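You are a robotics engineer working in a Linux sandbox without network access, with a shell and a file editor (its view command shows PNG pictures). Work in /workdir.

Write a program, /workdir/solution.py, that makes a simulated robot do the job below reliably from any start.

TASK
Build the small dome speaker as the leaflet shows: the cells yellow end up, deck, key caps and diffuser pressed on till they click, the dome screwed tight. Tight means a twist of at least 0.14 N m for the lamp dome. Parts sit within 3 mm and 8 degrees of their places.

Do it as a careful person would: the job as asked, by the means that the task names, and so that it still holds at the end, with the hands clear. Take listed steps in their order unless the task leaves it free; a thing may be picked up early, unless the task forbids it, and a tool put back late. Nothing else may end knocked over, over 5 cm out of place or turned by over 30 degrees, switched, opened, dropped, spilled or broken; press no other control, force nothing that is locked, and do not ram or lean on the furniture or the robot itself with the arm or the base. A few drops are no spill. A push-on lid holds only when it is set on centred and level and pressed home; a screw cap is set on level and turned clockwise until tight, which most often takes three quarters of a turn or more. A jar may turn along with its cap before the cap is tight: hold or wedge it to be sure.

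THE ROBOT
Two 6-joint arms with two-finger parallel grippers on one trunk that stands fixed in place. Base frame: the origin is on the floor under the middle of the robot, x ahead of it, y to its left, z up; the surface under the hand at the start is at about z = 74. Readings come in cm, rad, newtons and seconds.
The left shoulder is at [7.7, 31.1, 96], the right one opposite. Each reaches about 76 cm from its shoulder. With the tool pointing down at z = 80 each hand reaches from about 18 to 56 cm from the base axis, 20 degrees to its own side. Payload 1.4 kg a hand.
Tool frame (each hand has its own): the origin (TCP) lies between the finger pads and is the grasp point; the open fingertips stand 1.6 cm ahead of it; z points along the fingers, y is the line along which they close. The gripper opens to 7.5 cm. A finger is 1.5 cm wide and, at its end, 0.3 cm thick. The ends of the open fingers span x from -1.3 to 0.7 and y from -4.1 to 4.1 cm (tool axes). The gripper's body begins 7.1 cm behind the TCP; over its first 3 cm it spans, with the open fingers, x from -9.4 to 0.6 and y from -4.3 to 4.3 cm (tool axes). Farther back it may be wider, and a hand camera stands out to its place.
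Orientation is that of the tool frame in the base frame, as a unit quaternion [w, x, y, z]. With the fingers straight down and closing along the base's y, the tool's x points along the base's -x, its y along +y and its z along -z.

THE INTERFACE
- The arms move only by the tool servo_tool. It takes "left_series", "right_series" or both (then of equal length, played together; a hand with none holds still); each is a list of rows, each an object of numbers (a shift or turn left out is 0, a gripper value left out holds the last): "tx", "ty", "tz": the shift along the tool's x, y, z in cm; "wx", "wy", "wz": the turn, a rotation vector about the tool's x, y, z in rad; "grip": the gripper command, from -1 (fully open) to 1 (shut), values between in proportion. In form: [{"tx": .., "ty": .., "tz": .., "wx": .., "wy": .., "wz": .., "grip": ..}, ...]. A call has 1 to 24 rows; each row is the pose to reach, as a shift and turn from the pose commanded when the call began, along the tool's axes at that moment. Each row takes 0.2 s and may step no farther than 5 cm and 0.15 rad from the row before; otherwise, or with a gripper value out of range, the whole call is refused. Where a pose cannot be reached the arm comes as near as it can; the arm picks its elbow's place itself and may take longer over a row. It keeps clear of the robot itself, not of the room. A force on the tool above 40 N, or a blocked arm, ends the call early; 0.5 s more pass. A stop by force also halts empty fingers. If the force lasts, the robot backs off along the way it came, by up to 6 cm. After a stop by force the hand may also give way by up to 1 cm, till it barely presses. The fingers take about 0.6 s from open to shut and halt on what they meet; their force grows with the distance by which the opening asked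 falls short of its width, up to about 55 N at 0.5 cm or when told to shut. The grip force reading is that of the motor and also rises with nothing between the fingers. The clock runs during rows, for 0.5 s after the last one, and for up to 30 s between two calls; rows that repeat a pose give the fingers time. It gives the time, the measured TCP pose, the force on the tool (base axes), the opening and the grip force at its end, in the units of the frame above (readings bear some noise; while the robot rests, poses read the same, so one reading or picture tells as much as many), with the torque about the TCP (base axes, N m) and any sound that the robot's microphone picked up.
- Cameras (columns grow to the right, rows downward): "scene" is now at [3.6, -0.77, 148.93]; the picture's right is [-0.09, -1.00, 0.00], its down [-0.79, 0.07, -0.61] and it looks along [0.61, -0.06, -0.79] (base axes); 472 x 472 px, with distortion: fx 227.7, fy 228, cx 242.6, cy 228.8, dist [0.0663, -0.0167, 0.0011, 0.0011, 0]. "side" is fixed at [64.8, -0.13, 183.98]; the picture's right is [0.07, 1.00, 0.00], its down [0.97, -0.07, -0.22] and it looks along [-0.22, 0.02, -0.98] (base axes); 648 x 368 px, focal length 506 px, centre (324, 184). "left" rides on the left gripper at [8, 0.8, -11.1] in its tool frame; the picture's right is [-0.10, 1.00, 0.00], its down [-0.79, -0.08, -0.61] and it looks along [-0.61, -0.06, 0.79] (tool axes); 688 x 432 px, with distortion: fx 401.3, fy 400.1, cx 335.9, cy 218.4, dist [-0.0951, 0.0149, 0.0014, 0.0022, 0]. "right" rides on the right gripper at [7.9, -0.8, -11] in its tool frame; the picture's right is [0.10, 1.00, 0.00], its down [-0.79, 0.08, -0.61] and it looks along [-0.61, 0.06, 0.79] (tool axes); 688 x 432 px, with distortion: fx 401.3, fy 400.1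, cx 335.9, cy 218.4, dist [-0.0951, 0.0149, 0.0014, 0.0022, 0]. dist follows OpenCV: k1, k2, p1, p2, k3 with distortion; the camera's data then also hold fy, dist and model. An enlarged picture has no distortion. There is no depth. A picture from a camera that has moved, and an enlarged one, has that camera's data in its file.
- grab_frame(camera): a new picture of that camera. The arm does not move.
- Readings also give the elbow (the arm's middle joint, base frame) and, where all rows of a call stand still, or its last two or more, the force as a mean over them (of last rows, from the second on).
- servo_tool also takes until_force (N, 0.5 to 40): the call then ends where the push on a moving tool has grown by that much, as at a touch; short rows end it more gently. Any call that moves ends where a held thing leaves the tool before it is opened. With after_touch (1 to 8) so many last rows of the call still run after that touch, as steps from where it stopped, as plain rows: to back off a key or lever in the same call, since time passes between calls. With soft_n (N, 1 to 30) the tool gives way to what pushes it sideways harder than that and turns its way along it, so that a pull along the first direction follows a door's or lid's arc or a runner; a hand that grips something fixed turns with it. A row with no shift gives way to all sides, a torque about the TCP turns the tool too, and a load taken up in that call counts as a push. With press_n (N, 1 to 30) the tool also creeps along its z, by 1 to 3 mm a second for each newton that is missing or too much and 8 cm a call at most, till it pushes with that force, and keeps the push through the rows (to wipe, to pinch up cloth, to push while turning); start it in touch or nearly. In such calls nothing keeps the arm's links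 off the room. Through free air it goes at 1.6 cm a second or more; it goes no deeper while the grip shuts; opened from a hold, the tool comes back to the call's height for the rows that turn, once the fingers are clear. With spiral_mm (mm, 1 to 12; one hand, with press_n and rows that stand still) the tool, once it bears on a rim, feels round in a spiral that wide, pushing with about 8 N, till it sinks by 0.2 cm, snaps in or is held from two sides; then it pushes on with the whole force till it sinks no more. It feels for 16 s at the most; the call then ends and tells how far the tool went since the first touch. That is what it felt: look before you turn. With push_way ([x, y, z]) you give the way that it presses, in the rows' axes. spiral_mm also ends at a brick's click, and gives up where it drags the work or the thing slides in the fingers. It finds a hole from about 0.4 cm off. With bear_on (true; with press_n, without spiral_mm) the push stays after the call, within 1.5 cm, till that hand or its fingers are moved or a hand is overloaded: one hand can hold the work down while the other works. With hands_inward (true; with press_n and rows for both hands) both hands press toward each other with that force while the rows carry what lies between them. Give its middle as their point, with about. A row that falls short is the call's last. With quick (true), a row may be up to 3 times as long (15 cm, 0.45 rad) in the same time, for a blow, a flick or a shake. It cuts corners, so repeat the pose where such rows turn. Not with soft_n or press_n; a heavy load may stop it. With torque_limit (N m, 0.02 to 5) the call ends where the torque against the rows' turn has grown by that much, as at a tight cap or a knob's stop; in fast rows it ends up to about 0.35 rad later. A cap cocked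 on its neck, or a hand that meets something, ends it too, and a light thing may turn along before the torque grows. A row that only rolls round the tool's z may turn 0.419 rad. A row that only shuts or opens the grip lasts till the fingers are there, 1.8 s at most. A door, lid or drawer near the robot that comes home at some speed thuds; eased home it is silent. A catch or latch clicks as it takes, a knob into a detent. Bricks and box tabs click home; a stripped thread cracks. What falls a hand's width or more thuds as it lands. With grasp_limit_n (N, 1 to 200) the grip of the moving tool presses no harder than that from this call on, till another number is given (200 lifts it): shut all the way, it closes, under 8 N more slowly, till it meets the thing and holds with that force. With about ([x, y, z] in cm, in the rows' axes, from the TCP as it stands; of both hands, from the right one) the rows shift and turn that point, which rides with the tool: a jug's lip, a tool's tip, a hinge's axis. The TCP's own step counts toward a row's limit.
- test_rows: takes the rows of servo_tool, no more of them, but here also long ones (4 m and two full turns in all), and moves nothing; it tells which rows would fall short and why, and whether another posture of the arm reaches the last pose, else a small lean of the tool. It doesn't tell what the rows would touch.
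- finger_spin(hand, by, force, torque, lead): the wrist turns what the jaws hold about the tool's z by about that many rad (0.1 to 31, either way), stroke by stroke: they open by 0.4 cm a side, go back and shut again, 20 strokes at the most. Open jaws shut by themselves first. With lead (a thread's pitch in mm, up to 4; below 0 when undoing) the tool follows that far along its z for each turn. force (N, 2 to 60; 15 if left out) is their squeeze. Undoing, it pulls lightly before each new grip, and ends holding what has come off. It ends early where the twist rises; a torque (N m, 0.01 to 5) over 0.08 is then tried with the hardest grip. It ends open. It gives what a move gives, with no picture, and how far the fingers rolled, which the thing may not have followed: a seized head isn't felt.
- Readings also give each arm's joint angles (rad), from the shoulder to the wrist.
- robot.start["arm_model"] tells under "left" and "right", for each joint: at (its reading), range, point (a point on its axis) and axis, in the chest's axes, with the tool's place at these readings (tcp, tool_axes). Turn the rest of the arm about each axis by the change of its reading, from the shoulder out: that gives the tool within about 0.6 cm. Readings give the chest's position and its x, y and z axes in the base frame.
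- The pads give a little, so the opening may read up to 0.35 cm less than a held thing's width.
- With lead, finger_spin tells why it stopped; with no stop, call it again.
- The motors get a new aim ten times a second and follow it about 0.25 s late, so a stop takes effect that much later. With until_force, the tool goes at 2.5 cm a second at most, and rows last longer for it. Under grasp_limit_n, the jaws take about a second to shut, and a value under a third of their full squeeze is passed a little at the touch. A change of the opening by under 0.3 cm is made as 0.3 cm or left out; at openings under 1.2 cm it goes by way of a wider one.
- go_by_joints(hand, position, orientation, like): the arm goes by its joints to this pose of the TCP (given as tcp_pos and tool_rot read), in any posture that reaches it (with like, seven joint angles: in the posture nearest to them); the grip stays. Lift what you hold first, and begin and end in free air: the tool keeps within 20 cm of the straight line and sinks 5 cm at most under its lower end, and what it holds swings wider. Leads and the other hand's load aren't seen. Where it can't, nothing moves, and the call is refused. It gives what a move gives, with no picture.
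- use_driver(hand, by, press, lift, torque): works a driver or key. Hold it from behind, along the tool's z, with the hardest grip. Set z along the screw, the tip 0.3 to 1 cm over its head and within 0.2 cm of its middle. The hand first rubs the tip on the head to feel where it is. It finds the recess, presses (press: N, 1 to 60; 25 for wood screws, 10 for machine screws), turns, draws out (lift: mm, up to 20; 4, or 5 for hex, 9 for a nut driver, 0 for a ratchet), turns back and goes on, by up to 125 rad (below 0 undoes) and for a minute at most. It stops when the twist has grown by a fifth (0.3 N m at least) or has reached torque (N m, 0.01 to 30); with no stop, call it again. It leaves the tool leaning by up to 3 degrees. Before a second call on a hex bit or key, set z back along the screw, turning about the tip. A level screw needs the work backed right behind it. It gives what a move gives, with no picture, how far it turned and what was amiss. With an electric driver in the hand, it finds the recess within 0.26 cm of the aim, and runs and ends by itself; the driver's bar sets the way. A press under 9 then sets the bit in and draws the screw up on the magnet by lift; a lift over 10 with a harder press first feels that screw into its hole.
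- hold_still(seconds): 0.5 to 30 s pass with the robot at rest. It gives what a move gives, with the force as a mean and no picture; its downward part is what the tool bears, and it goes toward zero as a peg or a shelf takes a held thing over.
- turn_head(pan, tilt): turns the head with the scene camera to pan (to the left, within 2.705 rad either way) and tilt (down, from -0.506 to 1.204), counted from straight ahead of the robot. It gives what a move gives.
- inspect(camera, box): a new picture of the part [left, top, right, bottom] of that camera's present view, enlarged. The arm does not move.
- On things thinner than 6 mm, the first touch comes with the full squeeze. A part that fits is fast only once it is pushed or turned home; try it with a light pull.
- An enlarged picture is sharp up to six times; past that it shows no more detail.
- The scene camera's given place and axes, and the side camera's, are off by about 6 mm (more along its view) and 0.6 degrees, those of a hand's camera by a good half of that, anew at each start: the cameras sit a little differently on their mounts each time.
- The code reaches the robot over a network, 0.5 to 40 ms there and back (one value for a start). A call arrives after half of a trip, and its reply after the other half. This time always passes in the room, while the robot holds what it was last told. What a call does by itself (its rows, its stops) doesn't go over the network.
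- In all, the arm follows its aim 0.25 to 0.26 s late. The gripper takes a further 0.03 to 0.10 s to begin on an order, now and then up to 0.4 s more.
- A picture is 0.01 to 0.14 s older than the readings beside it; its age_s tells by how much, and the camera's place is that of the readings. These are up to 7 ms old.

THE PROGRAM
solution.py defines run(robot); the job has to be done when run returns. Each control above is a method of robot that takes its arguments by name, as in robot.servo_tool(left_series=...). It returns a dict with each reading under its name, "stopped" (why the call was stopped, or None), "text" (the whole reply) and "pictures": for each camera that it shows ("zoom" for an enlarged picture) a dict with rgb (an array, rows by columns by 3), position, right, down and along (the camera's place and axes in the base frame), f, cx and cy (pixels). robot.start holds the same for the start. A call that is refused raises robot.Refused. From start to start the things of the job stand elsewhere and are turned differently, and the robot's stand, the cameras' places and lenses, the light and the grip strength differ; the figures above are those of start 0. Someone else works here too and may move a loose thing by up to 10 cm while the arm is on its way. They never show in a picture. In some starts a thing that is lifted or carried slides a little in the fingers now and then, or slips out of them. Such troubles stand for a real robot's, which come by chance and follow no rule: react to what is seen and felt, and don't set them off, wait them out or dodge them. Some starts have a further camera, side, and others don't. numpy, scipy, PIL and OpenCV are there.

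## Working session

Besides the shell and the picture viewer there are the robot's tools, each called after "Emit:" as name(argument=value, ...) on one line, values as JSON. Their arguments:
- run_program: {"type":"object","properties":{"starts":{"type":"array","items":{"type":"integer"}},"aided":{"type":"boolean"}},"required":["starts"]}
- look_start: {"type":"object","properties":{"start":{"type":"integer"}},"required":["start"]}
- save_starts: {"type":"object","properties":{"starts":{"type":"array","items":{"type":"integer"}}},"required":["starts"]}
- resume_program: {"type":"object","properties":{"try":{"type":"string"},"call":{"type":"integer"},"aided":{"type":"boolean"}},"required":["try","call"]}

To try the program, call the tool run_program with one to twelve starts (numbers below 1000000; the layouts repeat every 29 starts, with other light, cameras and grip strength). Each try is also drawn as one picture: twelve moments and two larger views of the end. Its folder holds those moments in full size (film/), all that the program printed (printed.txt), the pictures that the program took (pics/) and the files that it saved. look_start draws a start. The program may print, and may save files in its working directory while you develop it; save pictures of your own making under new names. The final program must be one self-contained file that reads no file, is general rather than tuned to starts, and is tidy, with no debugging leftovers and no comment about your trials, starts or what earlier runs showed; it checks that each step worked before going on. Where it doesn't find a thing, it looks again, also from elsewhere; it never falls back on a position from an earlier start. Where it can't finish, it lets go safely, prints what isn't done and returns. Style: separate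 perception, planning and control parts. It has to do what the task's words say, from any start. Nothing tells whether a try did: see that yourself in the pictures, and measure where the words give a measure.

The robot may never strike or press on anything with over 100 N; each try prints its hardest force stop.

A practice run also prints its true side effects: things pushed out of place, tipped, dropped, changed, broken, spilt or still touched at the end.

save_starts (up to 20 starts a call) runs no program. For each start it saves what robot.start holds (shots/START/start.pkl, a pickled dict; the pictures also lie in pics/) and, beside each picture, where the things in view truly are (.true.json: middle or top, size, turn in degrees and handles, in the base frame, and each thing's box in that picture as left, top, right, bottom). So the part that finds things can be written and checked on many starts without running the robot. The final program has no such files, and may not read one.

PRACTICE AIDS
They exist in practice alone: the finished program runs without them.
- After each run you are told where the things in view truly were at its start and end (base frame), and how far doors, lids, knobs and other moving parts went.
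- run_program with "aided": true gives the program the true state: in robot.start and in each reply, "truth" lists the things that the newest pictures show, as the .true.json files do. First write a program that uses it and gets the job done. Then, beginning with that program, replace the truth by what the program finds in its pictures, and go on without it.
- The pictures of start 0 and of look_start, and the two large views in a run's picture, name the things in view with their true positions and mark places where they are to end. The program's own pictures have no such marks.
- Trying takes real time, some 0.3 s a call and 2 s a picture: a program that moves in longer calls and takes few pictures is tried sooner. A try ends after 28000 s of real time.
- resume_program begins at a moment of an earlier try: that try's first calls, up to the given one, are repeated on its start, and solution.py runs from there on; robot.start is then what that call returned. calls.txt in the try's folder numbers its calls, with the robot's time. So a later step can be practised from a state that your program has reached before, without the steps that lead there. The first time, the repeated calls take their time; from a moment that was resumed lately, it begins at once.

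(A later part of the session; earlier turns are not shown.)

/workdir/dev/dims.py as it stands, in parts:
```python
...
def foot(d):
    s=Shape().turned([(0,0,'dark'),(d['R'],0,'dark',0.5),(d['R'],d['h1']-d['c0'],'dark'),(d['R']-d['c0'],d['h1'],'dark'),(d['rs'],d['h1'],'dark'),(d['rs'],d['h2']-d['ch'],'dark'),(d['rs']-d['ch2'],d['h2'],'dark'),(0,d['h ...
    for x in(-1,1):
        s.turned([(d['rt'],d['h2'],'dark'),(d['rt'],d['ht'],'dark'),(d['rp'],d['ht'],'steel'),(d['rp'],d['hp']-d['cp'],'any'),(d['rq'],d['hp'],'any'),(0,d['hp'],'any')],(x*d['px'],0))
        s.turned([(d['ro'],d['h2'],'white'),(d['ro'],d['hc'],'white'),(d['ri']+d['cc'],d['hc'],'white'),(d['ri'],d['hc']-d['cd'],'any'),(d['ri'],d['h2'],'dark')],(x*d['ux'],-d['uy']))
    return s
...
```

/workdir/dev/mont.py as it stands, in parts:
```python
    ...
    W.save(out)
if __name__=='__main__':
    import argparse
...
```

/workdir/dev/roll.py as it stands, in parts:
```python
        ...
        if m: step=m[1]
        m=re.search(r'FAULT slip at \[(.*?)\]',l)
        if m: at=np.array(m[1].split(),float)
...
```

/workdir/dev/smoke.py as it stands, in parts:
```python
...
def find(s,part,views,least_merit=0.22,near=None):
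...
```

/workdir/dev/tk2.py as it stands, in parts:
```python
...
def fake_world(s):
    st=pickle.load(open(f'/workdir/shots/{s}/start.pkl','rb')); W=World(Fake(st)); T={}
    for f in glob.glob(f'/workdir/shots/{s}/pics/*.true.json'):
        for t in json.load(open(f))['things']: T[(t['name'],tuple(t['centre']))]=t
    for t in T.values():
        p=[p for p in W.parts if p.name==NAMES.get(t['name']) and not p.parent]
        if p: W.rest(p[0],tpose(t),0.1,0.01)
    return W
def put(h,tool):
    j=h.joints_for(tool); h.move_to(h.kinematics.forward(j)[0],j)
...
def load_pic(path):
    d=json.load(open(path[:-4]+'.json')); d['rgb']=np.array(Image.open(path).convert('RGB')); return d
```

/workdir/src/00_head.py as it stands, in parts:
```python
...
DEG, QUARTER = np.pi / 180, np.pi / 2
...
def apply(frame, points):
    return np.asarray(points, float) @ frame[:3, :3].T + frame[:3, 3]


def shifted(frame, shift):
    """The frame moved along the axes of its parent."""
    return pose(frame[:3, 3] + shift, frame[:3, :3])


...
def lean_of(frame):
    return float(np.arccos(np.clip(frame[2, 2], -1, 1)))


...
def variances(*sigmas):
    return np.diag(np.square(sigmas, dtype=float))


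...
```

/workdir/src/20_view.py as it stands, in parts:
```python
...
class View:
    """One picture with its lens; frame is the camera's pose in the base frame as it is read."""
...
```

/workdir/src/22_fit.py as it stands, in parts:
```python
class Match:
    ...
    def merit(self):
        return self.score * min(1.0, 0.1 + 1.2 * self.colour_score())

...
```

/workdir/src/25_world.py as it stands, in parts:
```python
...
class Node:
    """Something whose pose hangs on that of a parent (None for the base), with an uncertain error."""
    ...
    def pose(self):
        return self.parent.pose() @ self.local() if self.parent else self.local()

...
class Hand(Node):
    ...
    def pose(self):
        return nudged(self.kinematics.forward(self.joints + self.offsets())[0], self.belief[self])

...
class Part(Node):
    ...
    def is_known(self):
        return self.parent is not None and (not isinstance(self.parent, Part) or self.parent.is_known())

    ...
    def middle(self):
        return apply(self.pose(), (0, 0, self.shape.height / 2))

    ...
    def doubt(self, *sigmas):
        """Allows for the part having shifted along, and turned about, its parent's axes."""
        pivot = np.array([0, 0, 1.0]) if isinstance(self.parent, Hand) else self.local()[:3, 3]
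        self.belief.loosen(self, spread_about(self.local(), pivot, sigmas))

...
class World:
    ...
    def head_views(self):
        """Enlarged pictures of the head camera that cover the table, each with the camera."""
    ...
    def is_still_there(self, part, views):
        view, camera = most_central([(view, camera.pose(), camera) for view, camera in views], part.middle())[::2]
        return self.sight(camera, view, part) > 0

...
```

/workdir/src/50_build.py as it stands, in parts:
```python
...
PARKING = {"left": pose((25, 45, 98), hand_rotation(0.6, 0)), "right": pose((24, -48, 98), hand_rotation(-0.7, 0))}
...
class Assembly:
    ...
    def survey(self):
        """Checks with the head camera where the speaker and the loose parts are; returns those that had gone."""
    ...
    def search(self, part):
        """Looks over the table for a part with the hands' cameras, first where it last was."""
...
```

View /workdir/runs/030_start17/film.png

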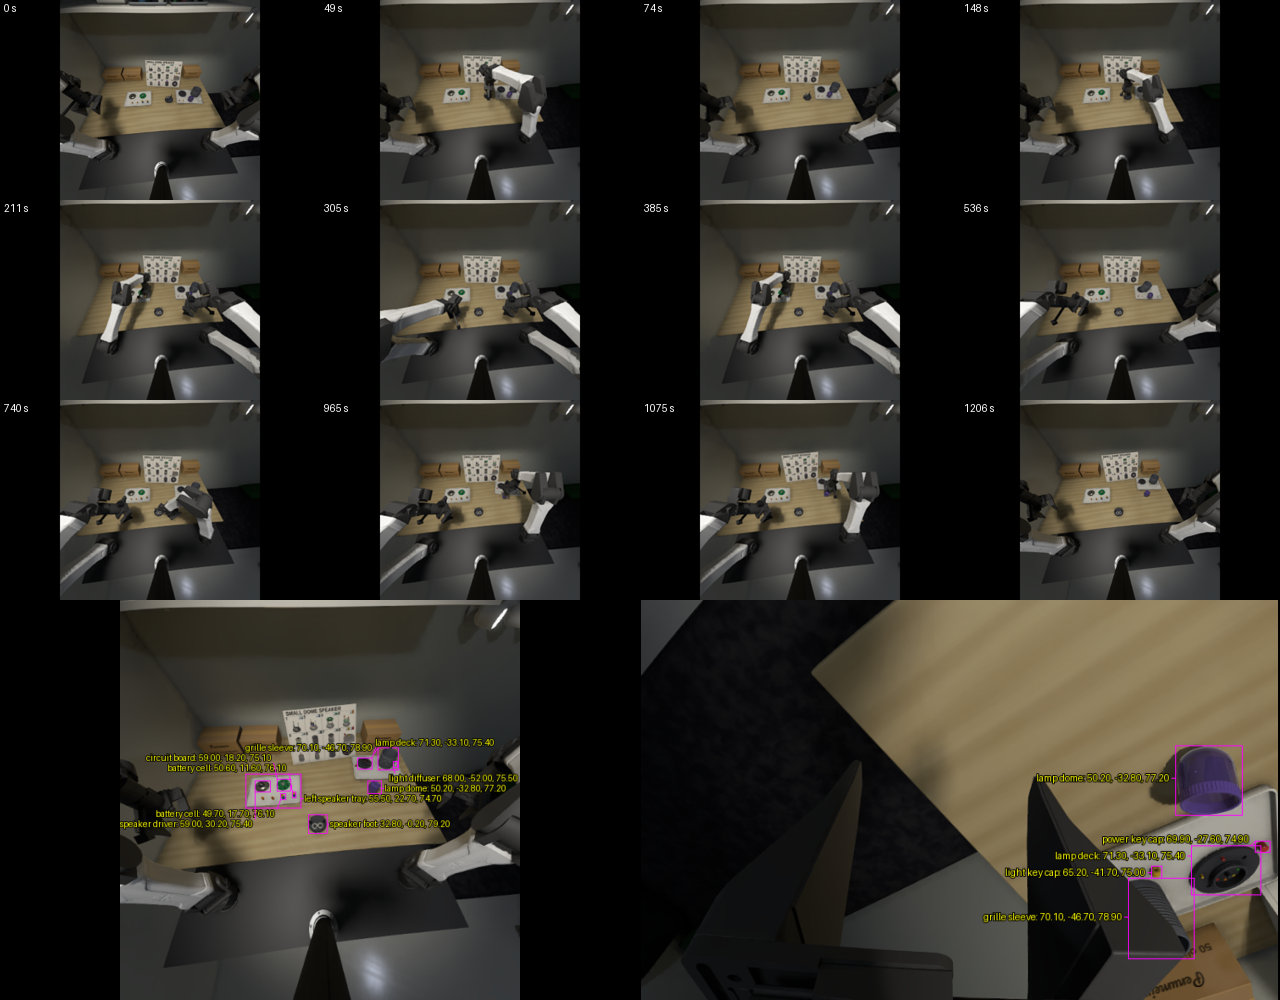

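```bash
cd /workdir; cat > dev/real.py <<'E'
import glob,re,collections
n=0; C=collections.Counter()
for f in sorted(glob.glob('runs/*/log.txt')):
    L=open(f).read().split('\n'); n+=1; step=None; trav=''
    for i,l in enumerate(L):
        m=re.search(r'STEP \w+ (.*)',l)
        if m: step=m[1]
        if re.search(r'\] (travel|lower|clamp)',l): trav=l.split('] ',1)[1][:38]
        if ('held thing left' in l or 'slipped out' in l) and not any('FAULT' in x for x in L[max(0,i-3):i+4]):
            if 'slipped out' in l and any('held thing left' in x for x in L[max(0,i-3):i]): continue
            nxt=next((x for x in L[i:i+60] if re.search(r'(find|onspeaker p\d+) '+str(step),x)),'')
            t=re.search(r'\[\(\[.*',nxt)
            print(f.split('/')[1],step,'|',l.split('] ')[0],'| after',trav,'|',t[0][:70] if t else nxt[-50:]); C[step]+=1
print(n,C)
E
python3 dev/real.py | cut -c1-190
```

```text
020_start13 board | [237 242s | after travel l [31.48  0.02 88.34] h-99 t4 m | [253 258s] find board True [42.02 13.64 74.95] -66
020_start2 deck | [601 586s | after clamp gap 4.79 | 16 598s] find deck True [ 52.58 -42.19  75.23] -63
021_start0 cell | [111 138s | after travel l [30.08  1.74 89.97] h-139 t5  | [([42.4, 21.9, 75.8], 71), ([44.7, 17.2, 76.1], 0)]
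021_start1 spacer | [315 315s | after travel l [32.4   2.48 87.96] h-50 t4 m | [([38.7, 23.3, 74.7], 90), ([44.7, 18.2, 75.2], 0)]
021_start1 diffuser | [871 853s | after travel r [32.4  -1.06 90.07] h49 t7 mi | [([37.0, -52.6, 75.9], 0)]
021_start10 foot | [54 68s | after travel r [32.27 -3.31 85.44] h30 t16 m | [([49.4, -11.5, 79.2], 0)]
021_start10 board | [288 292s | after travel l [31.72 -0.   88.31] h-80 t4 m | [([53.6, 18.2, 75.1], 0)]
021_start10 yellow key cap | [731 702s | after travel r [28.64 -2.81 89.34] h40 t4 mi | [([32.5, -31.3, 74.5], 0)]
021_start11 dome | [883 879s | after travel r [31.61 -0.21 93.41] h50 t8 mi | [([47.6, -36.8, 77.6], 0)]
021_start13 cell | [135 165s | after clamp gap 0.0 | [([44.7, 12.7, 76.1], 0), ([23.7, 15.0, 74.9], 90)]
021_start2 cell | [105 130s | after travel l [30.48  0.67 89.43] h-131 t5  | [([44.7, 7.7, 76.1], 0), ([58.5, -26.3, 74.9], 90)]
021_start3 yellow key cap | [664 647s | after travel r [28.95 -3.35 89.32] h49 t4 mi | [([37.9, -27.2, 74.6], 90)]
021_start3 diffuser | [848 832s | after travel r [31.55 -0.35 90.42] h59 t7 mi | [([41.1, -46.7, 76.3], 0)]
021_start4 board | [228 238s | after travel l [32.32 -0.28 88.08] h-90 t12  | [([44.2, 8.0, 75.7], 8)]
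021_start4 driver | [445 439s | after travel l [32.3  -0.57 88.64] h-60 t4 m | [([33.9, 18.2, 75.0], 0)]
021_start4 deck | [617 613s | after travel r [32.25 -0.53 88.76] h-30 t4 m | [([37.2, -31.2, 75.8], 10)]
021_start6 cell | [114 132s | after travel l [30.71  0.58 89.64] h-131 t9  | [([48.4, 8.3, 75.3], 90), ([49.7, 2.2, 76.1], 0)]
021_start6 cell | [725 811s | after travel r [ 24. -48.  98.] h-40 t-0 mis | [([29.3, 16.9, 74.9], 90), ([49.7, 2.2, 76.1], 0)]
021_start7 driver | [386 389s | after travel l [31.48  0.08 89.01] h51 t-0 m | [([53.4, 35.1, 75.4], 0)]
021_start7 red key cap | [611 615s | after travel r [27.73 -1.07 89.4 ] h21 t3 mi | [([55.6, -24.2, 75.0], 90)]
021_start8 spacer | [283 290s | after travel l [29.41  2.89 88.3 ] h-40 t4 m | [([45.6, 33.7, 75.2], 0), ([47.2, 28.5, 75.2], 180)]
021_start8 grille | [494 498s | after travel r [27.09  0.47 95.24] h80 t12 m | [([48.0, -39.1, 78.9], 0)]
021_start8 deck | [603 606s | after travel r [31.54  0.26 88.97] h9 t4 mis | [([53.8, -25.6, 75.4], 0)]
022_start0 cell | [115 144s | after travel l [29.9   1.47 90.09] h-140 t5  | [([44.3, 22.7, 76.1], 0), ([44.7, 17.2, 76.1], 0)]
022_start0 red key cap | [639 631s | after travel r [28.68  1.66 89.18] h131 t5 m | [([35.2, -20.2, 74.5], 0)]
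022_start13 cell | [110 137s | after clamp gap 0.0 | [([44.7, 12.7, 76.1], 0), ([25.8, 9.0, 74.9], 90)]
022_start14 spacer | [290 291s | after travel l [30.29  3.96 88.44] h-46 t4 m | [([44.7, 23.7, 75.2], 0), ([48.8, 14.8, 75.1], 90)]
022_start14 grille | [582 589s | after travel r [27.28  3.04 95.4 ] h53 t20 m | [([46.8, -42.8, 79.4], 6)]
022_start15 cell | [118 141s | after lower l to 9.18 left 9.10 miss [-0.04  | [([29.9, 1.5, 78.3], 32), ([49.7, 12.2, 76.1], 0)]
022_start16 driver | [382 381s | after travel l [31.89 -1.31 88.78] h49 t11 m | [([48.2, 25.2, 75.4], 0)]
022_start16 deck | [555 558s | after travel r [31.99 -1.18 88.96] h29 t4 mi | [([48.7, -29.6, 76.0], 8)]
022_start16 dome | [840 841s | after travel r [31.96 -1.35 93.72] h48 t8 mi | [([18.6, -35.0, 74.7], 180)]
022_start17 foot | [55 74s | after travel r [32.13 -3.42 85.44] h119 t8 m | [([44.5, -12.5, 79.2], 0)]
022_start17 board | [286 309s | after travel l [31.46  0.37 88.88] h-79 t13  | [([54.0, 15.7, 75.1], 0)]
022_start19 spacer | [934 952s | after travel r [ 24. -48.  98.] h-40 t-0 mis | [([31.4, -36.6, 74.7], 90), ([29.2, 3.5, 80.5], 0)]
022_start2 cell | [118 142s | after travel l [30.51  0.7  89.65] h-131 t5  | [([44.7, 7.7, 76.1], 0), ([47.5, -13.2, 74.9], 90)]
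022_start2 dome | [994 1020s | after travel r [32.33 -0.97 93.18] h49 t7 mi | [([39.9, -43.6, 74.7], 180)]
022_start5 cell | [111 142s | after travel l [29.59  0.54 90.1 ] h-122 t5  | [([44.3, 22.8, 76.1], 0), ([44.7, 17.2, 76.1], 0)]
022_start5 diffuser | [761 752s | after travel r [25.84 -3.94 90.09] h77 t7 mi | [([45.0, -41.4, 75.5], 90)]
022_start6 cell | [106 128s | after travel l [30.74  0.57 89.83] h-131 t9  | [([48.6, 8.6, 75.3], 90), ([49.7, 2.2, 76.1], 0)]
022_start6 spacer | [422 440s | after travel l [32.1   2.42 87.98] h-51 t4 m | [([49.8, 18.6, 75.2], 0), ([52.6, -0.1, 75.1], 90)]
022_start6 dome | [1113 1117s | after travel r [32.62 -1.2  93.38] h49 t7 mi | [([45.3, -32.1, 76.8], 90)]
022_start9 cell | [113 144s | after travel l [29.33  1.9  89.95] h-138 t0  | [([43.4, 26.9, 75.3], 90), ([51.5, 15.7, 76.1], 0)]
023_start0 cell | [123 151s | after clamp gap 0.0 | [([30.6, 1.8, 77.5], 0), ([44.7, 17.2, 76.1], 0)]
023_start14 board | [241 249s | after clamp gap 0.0 | [([30.5, -0.5, 80.2], 0)]
023_start15 driver | [466 480s | after clamp gap 0.0 | [([30.0, 1.2, 82.3], 0)]
023_start15 red key cap | [625 645s | after clamp gap 0.0 |  86.02] [0.55 0.29 0.79] local [3.01 6.06 1.41] []
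023_start15 diffuser | [1019 1095s | after clamp gap 0.0 | [([31.3, 2.7, 86.7], 63)]
023_start16 cell | [121 146s | after clamp gap 0.0 | [([36.5, -0.3, 76.7], 91), ([44.7, 7.2, 76.1], 0)]
023_start18 grille | [415 429s | after clamp gap 0.0 | [([32.3, -0.4, 79.5], 0)]
023_start2 cell | [118 142s | after clamp gap 0.0 | [([44.7, 7.7, 76.1], 0), ([22.2, -0.8, 74.9], 90)]
023_start5 spacer | [302 308s | after clamp gap 0.0 | [([28.8, 4.1, 80.5], 0), ([44.7, 28.2, 75.2], 0)]
023_start9 cell | [111 141s | after clamp gap 0.0 | [([17.5, 9.0, 74.9], 90), ([44.7, 17.2, 76.1], 0)]
024_start44 driver | [392 383s | after clamp gap 3.28 | [([58.5, 30.4, 75.4], 0)]
026_start46 driver | [386 384s | after clamp gap 3.25 | [([56.0, 23.9, 75.4], 0)]
026_start46 driver | [431 436s | after clamp gap 3.25 | [([55.1, 24.1, 75.4], 0)]
026_start60 foot | [46 65s | after clamp gap 0.53 | [([44.9, -13.6, 79.2], 0)]
030_start17 foot | [49 66s | after clamp gap 0.49 | [([49.7, -11.1, 79.2], 0)]
030_start22 cell | [175 224s | after clamp gap 3.4 | [([44.7, 22.7, 76.1], 0), ([42.1, 8.7, 74.9], 90)]
030_start25 foot | [103 165s | after clamp gap 0.53 | [([45.6, -7.8, 79.2], 0)]
145 Counter({'cell': 17, 'driver': 7, 'spacer': 6, 'board': 5, 'foot': 5, 'deck': 4, 'diffuser': 4, 'dome': 4, 'red key cap': 3, 'grille': 3, 'yellow key cap': 2})
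```

```bash
cd /workdir; for s in 28 6 26; do echo "=== $s"; awk '/FAULT/{buf=""} {buf=buf"\n"$0} /RESULT diffuser/{print buf}' runs/030_start$s/log.txt | grep -E "diffuser|FAULT|TROUBLE|lower" | grep -v "STEP" | cut -c1-175 | head -42; done
```

```text
=== 28
[279 337s] FAULT slip at [ 51.   -40.66  86.9 ] row 6 of 29
[280 338s] TROUBLE the right hand was stopped on its way
[295 350s] find diffuser True [ 57.3  -28.84  75.06] 62 [ 0.47  0.88 -0.04] [([48.3, -47.8, 76.3], 0)]
[305 385s] find diffuser True [ 58.7  -29.22  75.32] 96 [-0.11  0.99 -0.05] [([48.3, -47.8, 76.3], 0)]
[309 393s]   sight p70 r diffuser NO sc 0.23 n 77 col 0.88 sur -1/-1 d [ 0.41 -0.17  0.67] [ 0.5 -0.4  0. ] err [10.4  18.58 -0.98]  lean 93.1/0
[309 393s] TROUBLE the diffuser is not where it was
[323 405s] find diffuser True [ 50.75 -39.94  75.09] -122 [-0.53 -0.85 -0.03] [([48.3, -47.8, 76.3], 0)]
[329 428s] find diffuser True [ 60.35 -43.75  75.12] 65 [ 0.42  0.91 -0.02] [([48.3, -47.8, 76.3], 0)]
[337 445s] find diffuser False [ 60.35 -43.75  75.12] 65 [ 0.42  0.91 -0.02] [([48.3, -47.8, 76.3], 0)]
[337 445s] TROUBLE the diffuser is not where it was
[351 460s] find diffuser True [ 59.88 -36.21  75.14] 89 [ 0.02  1.   -0.  ] [([48.3, -47.8, 76.3], 0)]
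[359 489s] find diffuser True [ 59.78 -37.61  75.32] -87 [ 0.04 -0.99  0.11] [([48.3, -47.8, 76.3], 0)]
[363 497s]   sight p88 r diffuser NO sc 0.25 n 69 col 0.88 sur -1/-1 d [-0.02  0.37 -1.  ] [-3.8  2.3  0.4] err [11.48 10.19 -0.98]  lean 83.8/0
[363 497s] TROUBLE the diffuser is not where it was
[377 509s] find diffuser True [ 50.68 -39.97  75.14] -125 [-0.57 -0.82 -0.  ] [([48.3, -47.8, 76.3], 0)]
[383 533s] find diffuser True [ 54.25 -41.26  75.16] -83 [ 0.12 -0.99  0.02] [([48.3, -47.8, 76.3], 0)]
[390 550s] find diffuser True [ 50.39 -47.08  74.84] 17 [ 0.95  0.3  -0.02] [([48.3, -47.8, 76.3], 0)]
[393 557s]   sight p98 r diffuser NO sc 0.02 n 72 col 0.85 sur -1/-1 d [ 0.93 -1.56 -2.82] [-1.7 -5.  -0. ] err [ 2.09  0.72 -1.46]  lean 91.4/0
[393 557s] TROUBLE the diffuser is not where it was
[407 568s] find diffuser True [ 50.67 -39.95  75.14] -124 [-0.56 -0.83  0.  ] [([48.3, -47.8, 76.3], 0)]
[414 597s] find diffuser False [ 50.67 -39.95  75.14] -124 [-0.56 -0.83  0.  ] [([48.3, -47.8, 76.3], 0)]
[414 597s] TROUBLE the diffuser is not where it was
[428 612s] find diffuser True [ 42.86 -42.98  75.11] -93 [-0.05 -1.   -0.01] [([48.3, -47.8, 76.3], 0)]
[434 634s] find diffuser False [ 42.86 -42.98  75.11] -93 [-0.05 -1.   -0.01] [([48.3, -47.8, 76.3], 0)]
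[439 644s] find diffuser True [ 68.81 -27.88  75.32] 96 [-0.11  0.99  0.08] [([48.3, -47.8, 76.3], 0)]
[448 663s] find diffuser False [ 68.81 -27.88  75.32] 96 [-0.11  0.99  0.08] [([48.3, -47.8, 76.3], 0)]
[448 663s] TROUBLE the diffuser is not where it was
[462 679s] find diffuser True [ 57.29 -28.88  75.04] 61 [ 0.49  0.87 -0.05] [([48.3, -47.8, 76.3], 0)]
[471 709s] find diffuser True [ 52.18 -30.05  75.26] 6 [0.99 0.1  0.06] [([48.3, -47.8, 76.3], 0)]
[474 717s]   sight p125 r diffuser NO sc 0.26 n 88 col 0.91 sur -1/-1 d [-1.51  0.8   0.92] [-2.4  0.4  0.1] err [ 3.88 17.75 -1.04]  lean 86.5/0
[474 717s] TROUBLE the diffuser is not where it was
[474 717s] RESULT diffuser the diffuser is not where it was 223
=== 6
[677 891s] FAULT slip at [ 52.91 -41.57  86.5 ] row 5 of 20
[678 892s] TROUBLE the right hand was stopped on its way
[693 904s] find diffuser True [ 47.22 -54.91  74.93] 118 [-0.47  0.88  0.  ] [([48.2, -53.8, 75.5], 90)]
[701 937s] find diffuser True [ 47.63 -54.84  74.38] 118 [-0.47  0.88 -0.  ] [([48.2, -53.8, 75.5], 90)]
[705 944s]   sight p169 r diffuser OK sc 0.32 n 77 col 0.86 sur 27 d [-0.07  0.34 -0.45] [1.4 1.5 0.1] err [-1.05 -1.26 -0.62]  lean 91.2/90
[709 948s]   sight p170 r diffuser OK sc 0.36 n 77 col 0.92 sur 8 d [ 0.18  0.11 -0.07] [-0.3 -2.4 -0.6] err [-1.14 -1.26 -0.59]  lean 90.5/90
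[715 953s] lower r to 1.94 left 1.91 miss [-0.12 -0.1   1.91] [0.17 0.1  0.08] F [0.2 0.1 0.1]
[716 953s]   sight p171 r diffuser OK sc 0.37 n 77 col 0.82 sur 1 d [0.01 0.01 0.05] [-0.4 -1.1 -0.2] err [-1.15 -1.25 -0.58]  lean 90.2/90
[721 957s] lower r to 0.00 left 0.70 miss [-0.09  0.01  0.7 ] [ 0.08  0.07 -0.13] F [ 0.8 -0.7  4.3]
[721 957s] TROUBLE the fingers were held up over the diffuser
[736 969s]   sight p175 h diffuser OK sc 0.41 n 15 col 0.95 sur 3 d [ 0.01 -0.14  0.  ] [0.4 0.2 0.1] err [-1.13 -1.25 -0.59]  lean 90.3/90
[743 985s] find diffuser True [ 55.5  -52.84  74.46] 105 [-0.26  0.97 -0.02] [([48.2, -53.8, 75.5], 90)]
[748 995s]   sight p180 r diffuser NO sc 0.07 n 29 col 0.96 sur -1/-1 d [-0.08 -1.19  0.75] [-3.6  2.1 -0.1] err [ 7.3   0.96 -1.04]  lean 90.9/90
[748 995s] TROUBLE the diffuser is not where it was
[764 1008s] find diffuser True [ 47.18 -54.94  74.92] 118 [-0.47  0.88 -0.  ] [([48.2, -53.8, 75.5], 90)]
[770 1035s] find diffuser True [ 58.85 -49.04  74.94] 87 [0.05 1.   0.  ] [([48.2, -53.8, 75.5], 90)]
[777 1050s] find diffuser True [ 54.49 -45.38  74.74] -64 [ 0.44 -0.9  -0.01] [([48.2, -53.8, 75.5], 90)]
[781 1058s]   sight p190 r diffuser NO sc 0.11 n 48 col 0.87 sur -1/-1 d [ 0.07  0.35 -0.94] [9.5 1.6 0. ] err [ 6.29  8.42 -0.76]  lean 90.9/90
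[781 1058s] TROUBLE the diffuser is not where it was
[796 1070s] find diffuser True [ 55.84 -47.06  74.92] -125 [-0.57 -0.82 -0.  ] [([48.2, -53.8, 75.5], 90)]
[802 1104s] find diffuser False [ 55.84 -47.06  74.92] -125 [-0.57 -0.82 -0.  ] [([48.2, -53.8, 75.5], 90)]
[802 1104s] TROUBLE the diffuser is not where it was
[816 1119s] find diffuser True [ 47.18 -54.94  74.92] 118 [-0.47  0.88 -0.  ] [([48.2, -53.8, 75.5], 90)]
[822 1146s] find diffuser True [ 63.12 -47.16  74.96] 27 [0.89 0.45 0.01] [([48.2, -53.8, 75.5], 90)]
[831 1165s] find diffuser True [ 64.67 -39.31  75.39] 60 [ 0.5   0.87 -0.02] [([48.2, -53.8, 75.5], 90)]
[836 1175s]   sight p208 r diffuser NO sc 0.09 n 83 col 0.95 sur -1/-1 d [-0.65  0.93  1.64] [-15.2   1.1  -0.4] err [16.47 14.49 -0.11]  lean 91.0/90
[836 1175s] TROUBLE the diffuser is not where it was
[850 1187s] find diffuser True [ 47.17 -54.94  74.92] 118 [-0.47  0.88 -0.  ] [([48.2, -53.8, 75.5], 90)]
[858 1221s] find diffuser True [ 47.12 -55.13  74.82] 119 [-0.49  0.87  0.06] [([48.2, -53.8, 75.5], 90)]
[861 1228s]   sight p217 r diffuser OK sc 0.42 n 85 col 0.76 sur 3 d [-0.15  0.01 -0.04] [ 0.5  1.7 -0. ] err [-1.02 -1.34 -0.68]  lean 87.6/90
[866 1232s]   sight p218 r diffuser OK sc 0.39 n 79 col 0.66 sur 2 d [-0.03 -0.01  0.05] [0.1 0.3 0. ] err [-1.05 -1.32 -0.64]  lean 87.7/90
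[873 1237s] lower r to 1.92 left 1.79 miss [-0.03  0.11  1.79] [-0.27  0.02 -0.09] F [-1.  -0.3  1. ]
[874 1237s]   sight p219 r diffuser OK sc 0.35 n 79 col 0.59 sur 20 d [ 0.07 -0.05  0.09] [ 2.   2.5 -0.4] err [-1.07 -1.3  -0.6 ]  lean 88.9/90
[883 1244s] lower r to 0.00 left 0.96 miss [ 0.16 -0.13  0.96] [ 0.41 -0.16 -0.14] F [-0.3  0.4  3.8]
[883 1244s] TROUBLE the fingers were held up over the diffuser
[898 1257s]   sight p223 h diffuser OK sc 0.47 n 15 col 0.96 sur 1 d [ 0.04 -0.1   0.01] [ 0.1  0.1 -0.2] err [-1.05 -1.3  -0.61]  lean 88.9/90
[905 1272s] find diffuser True [ 55.64 -53.22  74.94] 179 [-1.    0.01 -0.  ] [([48.2, -53.8, 75.5], 90)]
[908 1280s]   sight p228 r diffuser NO sc 0.06 n 36 col 0.95 sur -1/-1 d [-2.73 -1.8   1.74] [ 5.3 -4.5 -0.3] err [ 7.44  0.58 -0.56]  lean 90.1/90
[908 1280s] TROUBLE the diffuser is not where it was
[908 1280s] RESULT diffuser the diffuser is not where it was 261
=== 26
[541 659s] FAULT slip at [ 43.09 -16.45  88.85] row 13 of 23
[542 660s] TROUBLE the right hand was stopped on its way
[557 672s] find diffuser True [ 48.79 -27.87  75.43] -71 [ 0.33 -0.94 -0.09] [([48.8, -28.9, 75.5], 90)]
[567 710s] find diffuser True [ 47.01 -21.31  75.73] 3 [ 1.    0.05 -0.04] [([48.8, -28.9, 75.5], 90)]
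[570 717s]   sight p120 r diffuser NO sc 0.18 n 58 col 0.93 sur -1/-1 d [-1.99  0.78  1.44] [2.6 0.1 0.2] err [-1.79  7.59  0.23]  lean 92.3/90
[570 717s] TROUBLE the diffuser is not where it was
[584 729s] find diffuser True [ 57.45 -20.09  75.7 ] 54 [0.59 0.81 0.04] [([48.8, -28.9, 75.5], 90)]
[590 757s] find diffuser True [66.74  8.68 75.6 ] 120 [-0.49  0.87  0.04] [([48.8, -28.9, 75.5], 90)]
[598 776s] find diffuser True [68.7   2.69 75.13] -25 [ 0.91 -0.42  0.01] [([48.8, -28.9, 75.5], 90)]
[603 784s]   sight p130 l diffuser NO sc -0.14 n 38 col 0.64 sur -1/-1 d [-3.2  -3.62  1.1 ] [12.6  1.6 -0.1] err [19.9  31.59 -0.37]  lean 89.5/90
[603 784s] TROUBLE the diffuser is not where it was
[619 800s] find diffuser True [ 48.8  -27.89  75.42] -70 [ 0.33 -0.94 -0.09] [([48.8, -28.9, 75.5], 90)]
[627 832s] find diffuser True [ 48.73 -27.86  75.4 ] -76 [ 0.24 -0.97  0.02] [([48.8, -28.9, 75.5], 90)]
[630 839s]   sight p139 r diffuser OK sc 0.64 n 104 col 0.88 sur 11 d [-0.16 -0.11  0.02] [-2.6  3.2 -0. ] err [-0.13  1.02 -0.01]  lean 90.5/90
[635 845s]   sight p140 r diffuser OK sc 0.57 n 94 col 0.88 sur 1 d [-0.11 -0.06  0.03] [-0.1 -0.5  0.3] err [-0.13  1.01 -0.01]  lean 90.4/90
[640 850s] lower r to 1.92 left 1.82 miss [-0.14 -0.08  1.82] [-0.04  0.3  -0.2 ] F [-3.  -0.5  0.2]
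[641 850s]   sight p141 r diffuser OK sc 0.59 n 95 col 0.90 sur 1 d [-0.09 -0.07  0.02] [-0.2 -0.1  0.2] err [-0.14  1.01  0.  ]  lean 90.3/90
[646 854s] lower r to 0.00 left -0.00 miss [ 0.06 -0.02 -0.  ] [ 0.1  -0.17  0.  ] F [0.2 0.5 0. ]
[649 856s]   sight p142 r diffuser OK sc 0.60 n 90 col 0.88 sur 4 d [-0.09 -0.05 -0.05] [-2.1  2.8 -0. ] err [-0.16  1.09  0.06]  lean 91.5/90
[654 862s]   sight p143 r diffuser OK sc 0.60 n 75 col 0.78 sur 2 d [-0.03 -0.02 -0.03] [-1.2  1.7 -0.1] err [-0.4   0.76 -0.07]  lean 90.8/89
[660 868s] lower r to -1.00 left -0.36 miss [ 0.01 -0.02 -0.36] [ 0.04  0.3  -0.06] F [-1.7 -0.8  7.9]
[664 871s]   sight p144 r diffuser OK sc 0.59 n 64 col 0.74 sur 7 d [ 0.96  0.79 -0.12] [ 0.8 -0.3  0.1] err [-0.14  0.92 -0.48]  lean 90.4/90
[667 873s] find diffuser True [ 29.37 -19.82  75.04] -65 [ 0.42 -0.9  -0.06] [([29.7, -20.6, 75.1], 90)]
[670 881s]   sight p146 r diffuser OK sc 0.55 n 91 col 0.81 sur 0 d [-0.    0.01  0.01] [ 1.1 -0.6  0. ] err [-0.34  0.77 -0.06]  lean 93.0/90
[670 881s] TROUBLE the right hand cannot take the diffuser
[684 892s]   sight p153 h diffuser OK sc 0.55 n 16 col 0.89 sur 0 d [-0.    0.02  0.02] [-0.2  0.2 -0. ] err [-0.33  0.77 -0.06]  lean 93.0/90
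[694 909s] find diffuser True [ 29.56 -20.17  75.66] -68 [ 0.38 -0.93 -0.01] [([29.7, -20.6, 75.1], 90)]
[697 916s]   sight p155 l diffuser OK sc 0.60 n 93 col 0.76 sur 7 d [-0.25  0.05 -0.09] [ 1.2 -0.1  0. ] err [-0.17  0.54  0.71]  lean 90.9/90
[697 916s] TROUBLE the left hand cannot take the diffuser
[713 932s]   sight p162 h diffuser NO sc 0.50 n 15 col 0.87 sur -1/-1 d [ 0.79 -0.1  -0.17] [-2.7  2.5 -0. ] err [-0.17  0.54  0.71]  lean 90.9/90
[713 932s] find diffuser True [ 29.25 -19.76  75.44] -65 [ 0.42 -0.91 -0.05] [([29.7, -20.6, 75.1], 90)]
[722 965s] find diffuser True [ 29.37 -19.82  75.02] -65 [ 0.42 -0.91 -0.06] [([29.7, -20.6, 75.1], 90)]
[725 971s]   sight p164 r diffuser OK sc 0.54 n 88 col 0.85 sur 9 d [0.54 0.3  0.24] [ 1.8 -2.7  0.1] err [-0.24  0.77 -0.21]  lean 91.0/90
[725 971s] TROUBLE the right hand cannot take the diffuser
[739 983s]   sight p171 h diffuser OK sc 0.49 n 15 col 0.86 sur 0 d [-0.02 -0.03  0.05] [-0.   0.3  0.1] err [-0.25  0.76 -0.2 ]  lean 91.0/90
[749 999s] find diffuser True [ 29.46 -20.22  75.62] -68 [ 0.38 -0.93 -0.01] [([29.7, -20.6, 75.1], 90)]
[752 1006s]   sight p173 l diffuser OK sc 0.60 n 93 col 0.76 sur 5 d [-0.21  0.1  -0.07] [ 1.1 -0.1 -0. ] err [-0.25  0.43  0.62]  lean 90.8/90
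[752 1006s] TROUBLE the left hand cannot take the diffuser
[767 1022s]   sight p180 h diffuser NO sc 0.50 n 15 col 0.87 sur -1/-1 d [ 0.82  0.05 -0.2 ] [-2.4  2.6 -0. ] err [-0.26  0.43  0.62]  lean 90.8/90
[767 1022s] find diffuser True [ 29.25 -19.77  75.41] -65 [ 0.42 -0.91 -0.05] [([29.7, -20.6, 75.1], 90)]
[776 1055s] find diffuser True [ 29.34 -19.79  75.01] -65 [ 0.42 -0.91 -0.06] [([29.7, -20.6, 75.1], 90)]
[779 1062s]   sight p182 r diffuser OK sc 0.55 n 93 col 0.81 sur 1 d [-0.03  0.02  0.06] [ 0.9 -0.4  0. ] err [-0.38  0.76 -0.03]  lean 93.0/90
```

```bash
cd /workdir; cat dev/rim22.py; echo ------; cat dev/survey.py; echo ------; cat dev/tk2.py | head -50; ls runs/030_start28 | head; ls runs/030_start28/pics | sed -n '1,12p'; grep -n "inspect" runs/030_start28/calls.txt | sed -n '50,66p' | cut -c1-150
```

```text
exec(open('/workdir/dev/tk2.py').read())
W=fake_world(22); h=W.hands['right']; deck=W.parts[8]
for p in W.parts[:8]: p.parent=None
def at(n):
    v=View(load_pic(f'/workdir/runs/027_start22/pics/{n}_zoom.png'))
    tool=v.frame@inverse(h.camera.frame); h.move_to(tool,h.kinematics.solve(tool)); return v
def draw(v,ms,out):
    im=(255*(v.rgb/255.)**0.6).astype(np.uint8).copy()
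    for m,c in zip(ms,((0,255,0),(255,0,0),(0,128,255))):
        o=Outline(v,m.shape,m.frame,m.others)
        for p in o.place(m.frame)[0]: cv2.circle(im,tuple(np.round(p*16).astype(int)),14,c,-1,cv2.LINE_AA,4)
    Image.fromarray(im).save(out)
print(deck.name,deck.pose()[:3,3])
W.belief.covariance[W.belief.slots[W.table]]*=0; W.belief.covariance[:,W.belief.slots[W.table]]*=0
h.gap=6.1
for n in (518,522,534):
    v=at(n); print(n,W.sight(h.camera,v,deck,match_any_heading),deck.middle(),h.offsets()/DEG)
pickle.dump((W.belief.mean,),open('/tmp/x.pkl','wb'))
_sn=search_near
def search_near(*a,**k):
    global MS
    MS=_sn(*a,**k); return MS
for n in (566,589,611):
    v=at(n); deck.parent=None; deck.has_fallen=True; deck.last_pose=None
    for near in ((48.7,-12.2,76),(49.3,-11.5,76),(48,-12.5,76),(50,-13,76),(47.5,-11,76)):
        deck.frame=upright(0,0,0,-72*DEG); W.belief.renew(deck,np.eye(6)*1e-6)
        t0=time.time(); r=W.find(deck,[(v,h.camera)],near=np.array(near))
        print(n,r,"%.1fs"%(time.time()-t0),[(float(round(m.merit(),2)),round(lean_of(pl)/DEG)) for m,pl in MS])
        if r: print('   ->',deck.middle(),lean_of(deck.pose())/DEG,yaw_of(deck.pose())/DEG,W.sight(h.camera,v,deck,match_any_heading),deck.middle(),lean_of(deck.pose())/DEG)
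        deck.parent=None
    draw(v,[m for m,_ in MS],f'/tmp/r{n}.png')
------
exec(open('/workdir/dev/tk2.py').read())
for run in sys.argv[1:]:
    s=int(run.split('start')[1]); T=fake_world(s%29 if os.path.exists(f'/workdir/shots/{s%29}') else 0)
    fs=sorted(glob.glob(run+'/pics/*.png'),key=lambda p:int(os.path.basename(p).split('_')[0]))
    fs=[f for f in fs if not os.path.basename(f).startswith('000')]
    i=[k for k,f in enumerate(fs) if 'scene' in f]; k=[k for k in i if 'zoom' in fs[k+1]][0]; it=iter(fs[k:])
    class R:
        start=T.robot.start
        def turn_head(s,**k): pass
        def grab_frame(s,**k): return {'pictures':{'scene':load_pic(next(it))}}
        def inspect(s,**k): return {'pictures':{'zoom':load_pic(next(it))}}
    Assembly.park=lambda s: None
    A=Assembly(R()); t0=time.time()
    for side,h in A.world.hands.items(): put(h,PARKING[side])
    A.survey(); out=[]
    for p in A.world.parts:
        ts=[q for q in T.parts if q.name==p.name and q.is_known()]
        if not p.is_known(): out.append(p.name+' MISSING')
        elif len(ts)==sum(q.name==p.name for q in T.parts) and os.path.exists(f'/workdir/shots/{s%29}'):
            d=min(np.hypot(*(q.middle()-p.middle())[:2]) for q in ts)
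            if d>3: out.append('%s off %.1f'%(p.name,d))
    print(run,'%.0fs'%(time.time()-t0),out,flush=True)
------
import glob,pickle,os,sys,json,time
import numpy as np
np.set_printoptions(precision=2, suppress=True, linewidth=170)
for n in sorted(glob.glob('/workdir/src/*.py')): exec(compile(open(n).read(),n,'exec'),globals())
NAMES={'speaker foot':'foot','battery cell':'cell','circuit board':'board','spacer sleeve':'spacer','speaker driver':'driver','grille sleeve':'grille','lamp deck':'deck','power key cap':'red key cap','light key cap':'yellow key cap','light diffuser':'diffuser','lamp dome':'dome'}
def tpose(t): return upright(t['centre'][0],t['centre'][1],t['foot_top_z'][0],t['yaw']*DEG)
class Fake:
    def __init__(s,st): s.start=st
def fake_world(s):
    st=pickle.load(open(f'/workdir/shots/{s}/start.pkl','rb')); W=World(Fake(st)); T={}
    for f in glob.glob(f'/workdir/shots/{s}/pics/*.true.json'):
        for t in json.load(open(f))['things']: T[(t['name'],tuple(t['centre']))]=t
    for t in T.values():
        p=[p for p in W.parts if p.name==NAMES.get(t['name']) and not p.parent]
        if p: W.rest(p[0],tpose(t),0.1,0.01)
    return W
def put(h,tool):
    j=h.joints_for(tool); h.move_to(h.kinematics.forward(j)[0],j)
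def ht(tool): return round(np.degrees(np.arctan2(-tool[0,1],tool[1,1]))),round(np.degrees(np.arcsin(-tool[2,0])))
from PIL import Image
def load_pic(path):
    d=json.load(open(path[:-4]+'.json')); d['rgb']=np.array(Image.open(path).convert('RGB')); return d
calls.txt
film
film.png
log.txt
ov_0020_10.jpg
ov_0023_11.jpg
ov_0026_12.jpg
ov_0031_13.jpg
ov_0038_14.jpg
ov_0046_15.jpg
000_left.json
000_left.png
000_right.json
000_right.png
000_scene.json
000_scene.png
000_side.json
000_side.png
010_scene.json
010_scene.png
011_zoom.json
011_zoom.png
214:214 265.9 s inspect
217:217 272.4 s inspect
221:221 281.1 s inspect
227:227 285.5 s inspect
236:236 292.8 s inspect
241:241 298.0 s inspect
251:251 307.3 s inspect
257:257 313.5 s inspect
261:261 320.2 s inspect
269:269 325.9 s inspect
277:277 332.7 s inspect
289:289 349.9 s inspect
290:290 350.0 s inspect
291:291 350.0 s inspect
292:292 350.1 s inspect
293:293 350.1 s inspect
294:294 350.2 s inspect
```

```bash
cd /workdir; cat > dev/diff1.py <<'E'
exec(open('/workdir/dev/tk2.py').read())
import re
def cases():
    for f in sorted(glob.glob('/workdir/runs/029_*/log.txt')+glob.glob('/workdir/runs/030_*/log.txt')):
        at=None;step=None
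        for l in open(f):
            m=re.search(r'STEP \w+ (.*)',l)
            if m: step=m[1]
            m=re.search(r'FAULT slip at \[(.*?)\]',l)
            if m: at=np.array(m[1].split(),float)
            m=re.search(r'^\[(\d+) .*find diffuser .*\[(\(\[.*)\]$',l)
            if m and at is not None and step=='diffuser':
                yield os.path.dirname(f),int(m[1]),at,eval(m[2]); at=None
def setup(run,n,at):
    W=fake_world(int(run.split('start')[1])%29); d=W.parts[-2]; d.parent=None; W.foot.parent=None
    head=Node(W.belief,None,View(load_pic(f'{run}/pics/{n:03d}_zoom.png')).frame,variances(0.6,0.6,1.0,0.01,0.01,0.01))
    head.frame=View(load_pic(glob.glob(f'{run}/pics/010_scene.png')[0])).frame
    views=[(View(load_pic(f'{run}/pics/{k:03d}_zoom.png')),head) for k in range(n-6,n+1)]
    for p in W.parts[1:]:
        if p.is_known():
            p.doubt(0.3,0.3,0,0,0,0.1)
            if not W.is_still_there(p,views): p.parent=None
    d.has_fallen=True; d.last_pose=pose(at-(0,0,3))
    return W,d,views
if __name__=='__main__':
    _sn=search_near
    def search_near(*a,**k):
        global MS
        MS=_sn(*a,**k); return MS
    for i,(run,n,at,(c,tilt)) in enumerate(cases()):
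        if i%2!=int(sys.argv[1]): continue
        W,d,views=setup(run,n,at); t0=time.time(); r=W.find(d,views)
        rows=sorted(((m.merit(),np.hypot(*(apply(pl,(0,0,1.9))-c)[:2]),np.hypot(*(pl[:3,3]-at)[:2]),round(lean_of(pl)/DEG),m.samples) for m,pl in MS),reverse=True)
        good=[k for k,x in enumerate(rows) if x[1]<1.5]
        print(os.path.basename(run),tilt,'fell %.0f'%np.hypot(*(at-c)[:2]),'%.0fs'%(time.time()-t0),'OK ' if r and np.hypot(*(d.middle()-c)[:2])<1.8 else 'BAD','true:',['#%d %.2f l%d'%(k,rows[k][0],rows[k][3]) for k in good[:2]],'false:',['%.2f d%.0f l%d'%(x[0],x[2],x[3]) for x in rows if x[1]>=1.5][:4],flush=True)
E
(python3 dev/diff1.py 0 > /tmp/d0.txt 2>&1 &) ; python3 dev/diff1.py 1 > /tmp/d1.txt 2>&1; sleep 20; cat /tmp/d0.txt /tmp/d1.txt | sort
```

```text
                                 ~~~~~~~~^^^^^^^^^^^^^^^^^^^^^^^^^^^^^^^^
                                 ~~~~~~~~^^^^^^^^^^^^^^^^^^^^^^^^^^^^^^^^
              ~~~~~^^^^^^^^^^
              ~~~~~^^^^^^^^^^
    W,d,views=setup(run,n,at); t0=time.time(); r=W.find(d,views)
    W,d,views=setup(run,n,at); t0=time.time(); r=W.find(d,views)
    head=Node(W.belief,None,View(load_pic(f'{run}/pics/{n:03d}_zoom.png')).frame,variances(0.6,0.6,1.0,0.01,0.01,0.01))
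    head=Node(W.belief,None,View(load_pic(f'{run}/pics/{n:03d}_zoom.png')).frame,variances(0.6,0.6,1.0,0.01,0.01,0.01))
  File "/workdir/dev/diff1.py", line 16, in setup
  File "/workdir/dev/diff1.py", line 16, in setup
  File "/workdir/dev/diff1.py", line 32, in <module>
  File "/workdir/dev/diff1.py", line 32, in <module>
  File "<string>", line 22, in load_pic
  File "<string>", line 22, in load_pic
FileNotFoundError: [Errno 2] No such file or directory: '/workdir/runs/029_start11/pics/566_zoom.json'
FileNotFoundError: [Errno 2] No such file or directory: '/workdir/runs/029_start17/pics/709_zoom.json'
Traceback (most recent call last):
Traceback (most recent call last):
```

```bash
cd /workdir; ls runs/029_start17/pics | wc -l; ls runs/029_start17/pics | sort -n | tail -8; ls runs/030_start28/pics | sort -n | grep -E "^(28|29|30)" | tr '\n' ' '; du -sh runs; df -h /workdir | tail -1
```

```text
446
979_zoom.json
979_zoom.png
989_zoom.json
989_zoom.png
994_zoom.json
994_zoom.png
1002_zoom.json
1002_zoom.png
284_zoom.json 284_zoom.png 290_zoom.json 290_zoom.png 295_zoom.json 295_zoom.png 303_zoom.json 303_zoom.png 11G	runs
/dev/vda        252G   13G   69G  16% /
```

```bash
cd /workdir; cat > dev/diff2.py <<'E'
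exec(open('/workdir/dev/tk2.py').read())
def first_survey(run):
    s=int(run.split('start')[1]); T=fake_world(s%29)
    fs=sorted(glob.glob(run+'/pics/*.png'),key=lambda p:int(os.path.basename(p).split('_')[0]))
    fs=[f for f in fs if not os.path.basename(f).startswith('000')]
    i=[k for k,f in enumerate(fs) if 'scene' in f]; k=[k for k in i if 'zoom' in fs[k+1]][0]; it=iter(fs[k:])
    class R:
        start=T.robot.start
        def turn_head(s,**k): pass
        def grab_frame(s,**k): return {'pictures':{'scene':load_pic(next(it))}}
        def inspect(s,**k): return {'pictures':{'zoom':load_pic(next(it))}}
    Assembly.park=lambda s: None
    A=Assembly(R()); W=A.world
    for side,h in W.hands.items(): put(h,PARKING[side])
    views=W.head_views(); W.head_views=lambda: views; A.survey()
    return W,views
if __name__=='__main__':
    _sn=search_near
    def search_near(*a,**k):
        global MS
        MS=_sn(*a,**k); return MS
    for run in sys.argv[1:]:
        W,views=first_survey(run); d=W.parts[-2]; c=d.middle(); d.last_pose=shifted(d.pose(),(-1,1,3)); d.parent=None; d.has_fallen=True; at=d.last_pose[:3,3]
        for p in W.parts[:-2]: p.parent=None
        t0=time.time(); r=W.find(d,views)
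        rows=sorted(((m.merit(),np.hypot(*(apply(pl,(0,0,1.9))-c)[:2]),np.hypot(*(pl[:3,3]-at)[:2]),round(lean_of(pl)/DEG),m.samples) for m,pl in MS),reverse=True)
        good=[k for k,x in enumerate(rows) if x[1]<1.5]
        print(os.path.basename(run),'%.0fs'%(time.time()-t0),'OK ' if r and np.hypot(*(d.middle()-c)[:2])<1.8 else 'BAD','true:',['#%d %.2f l%d'%(k,rows[k][0],rows[k][3]) for k in good[:2]],'false:',['%.2f d%.0f l%d'%(x[0],x[2],x[3]) for x in rows if x[1]>=1.5][:4],flush=True)
E
(python3 dev/diff2.py runs/026_start* > /tmp/d0.txt 2>&1 &) ; python3 dev/diff2.py runs/027_start* > /tmp/d1.txt 2>&1; sleep 15; cat /tmp/d0.txt /tmp/d1.txt | cut -c1-170
```

```text
Traceback (most recent call last):
  File "/workdir/dev/diff2.py", line 23, in <module>
    W,views=first_survey(run); d=W.parts[-2]; c=d.middle(); d.last_pose=shifted(d.pose(),(-1,1,3)); d.parent=None; d.has_fallen=True; at=d.last_pose[:3,3]
            ~~~~~~~~~~~~^^^^^
  File "/workdir/dev/diff2.py", line 3, in first_survey
    s=int(run.split('start')[1]); T=fake_world(s%29)
                                    ~~~~~~~~~~^^^^^^
  File "<string>", line 10, in fake_world
FileNotFoundError: [Errno 2] No such file or directory: '/workdir/shots/20/start.pkl'
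```

```bash
cd /workdir; sed -i "s|T=fake_world(s%29)|T=fake_world(0)|" dev/diff2.py; pkill -f diff2.py; (python3 dev/diff2.py runs/026_start* > /tmp/d0.txt 2>&1 &) ; python3 dev/diff2.py runs/027_start* > /tmp/d1.txt 2>&1; while pgrep -f "python3 dev/diff2" >/dev/null && [ $(wc -l < /tmp/d0.txt) -lt 12 ]; do sleep 3; done; cat /tmp/d0.txt /tmp/d1.txt | cut -c1-170
```

```text
Still running in the background as job /tmp/bash_jobs.1000/f3d0d977abdc (pid 12076).
```

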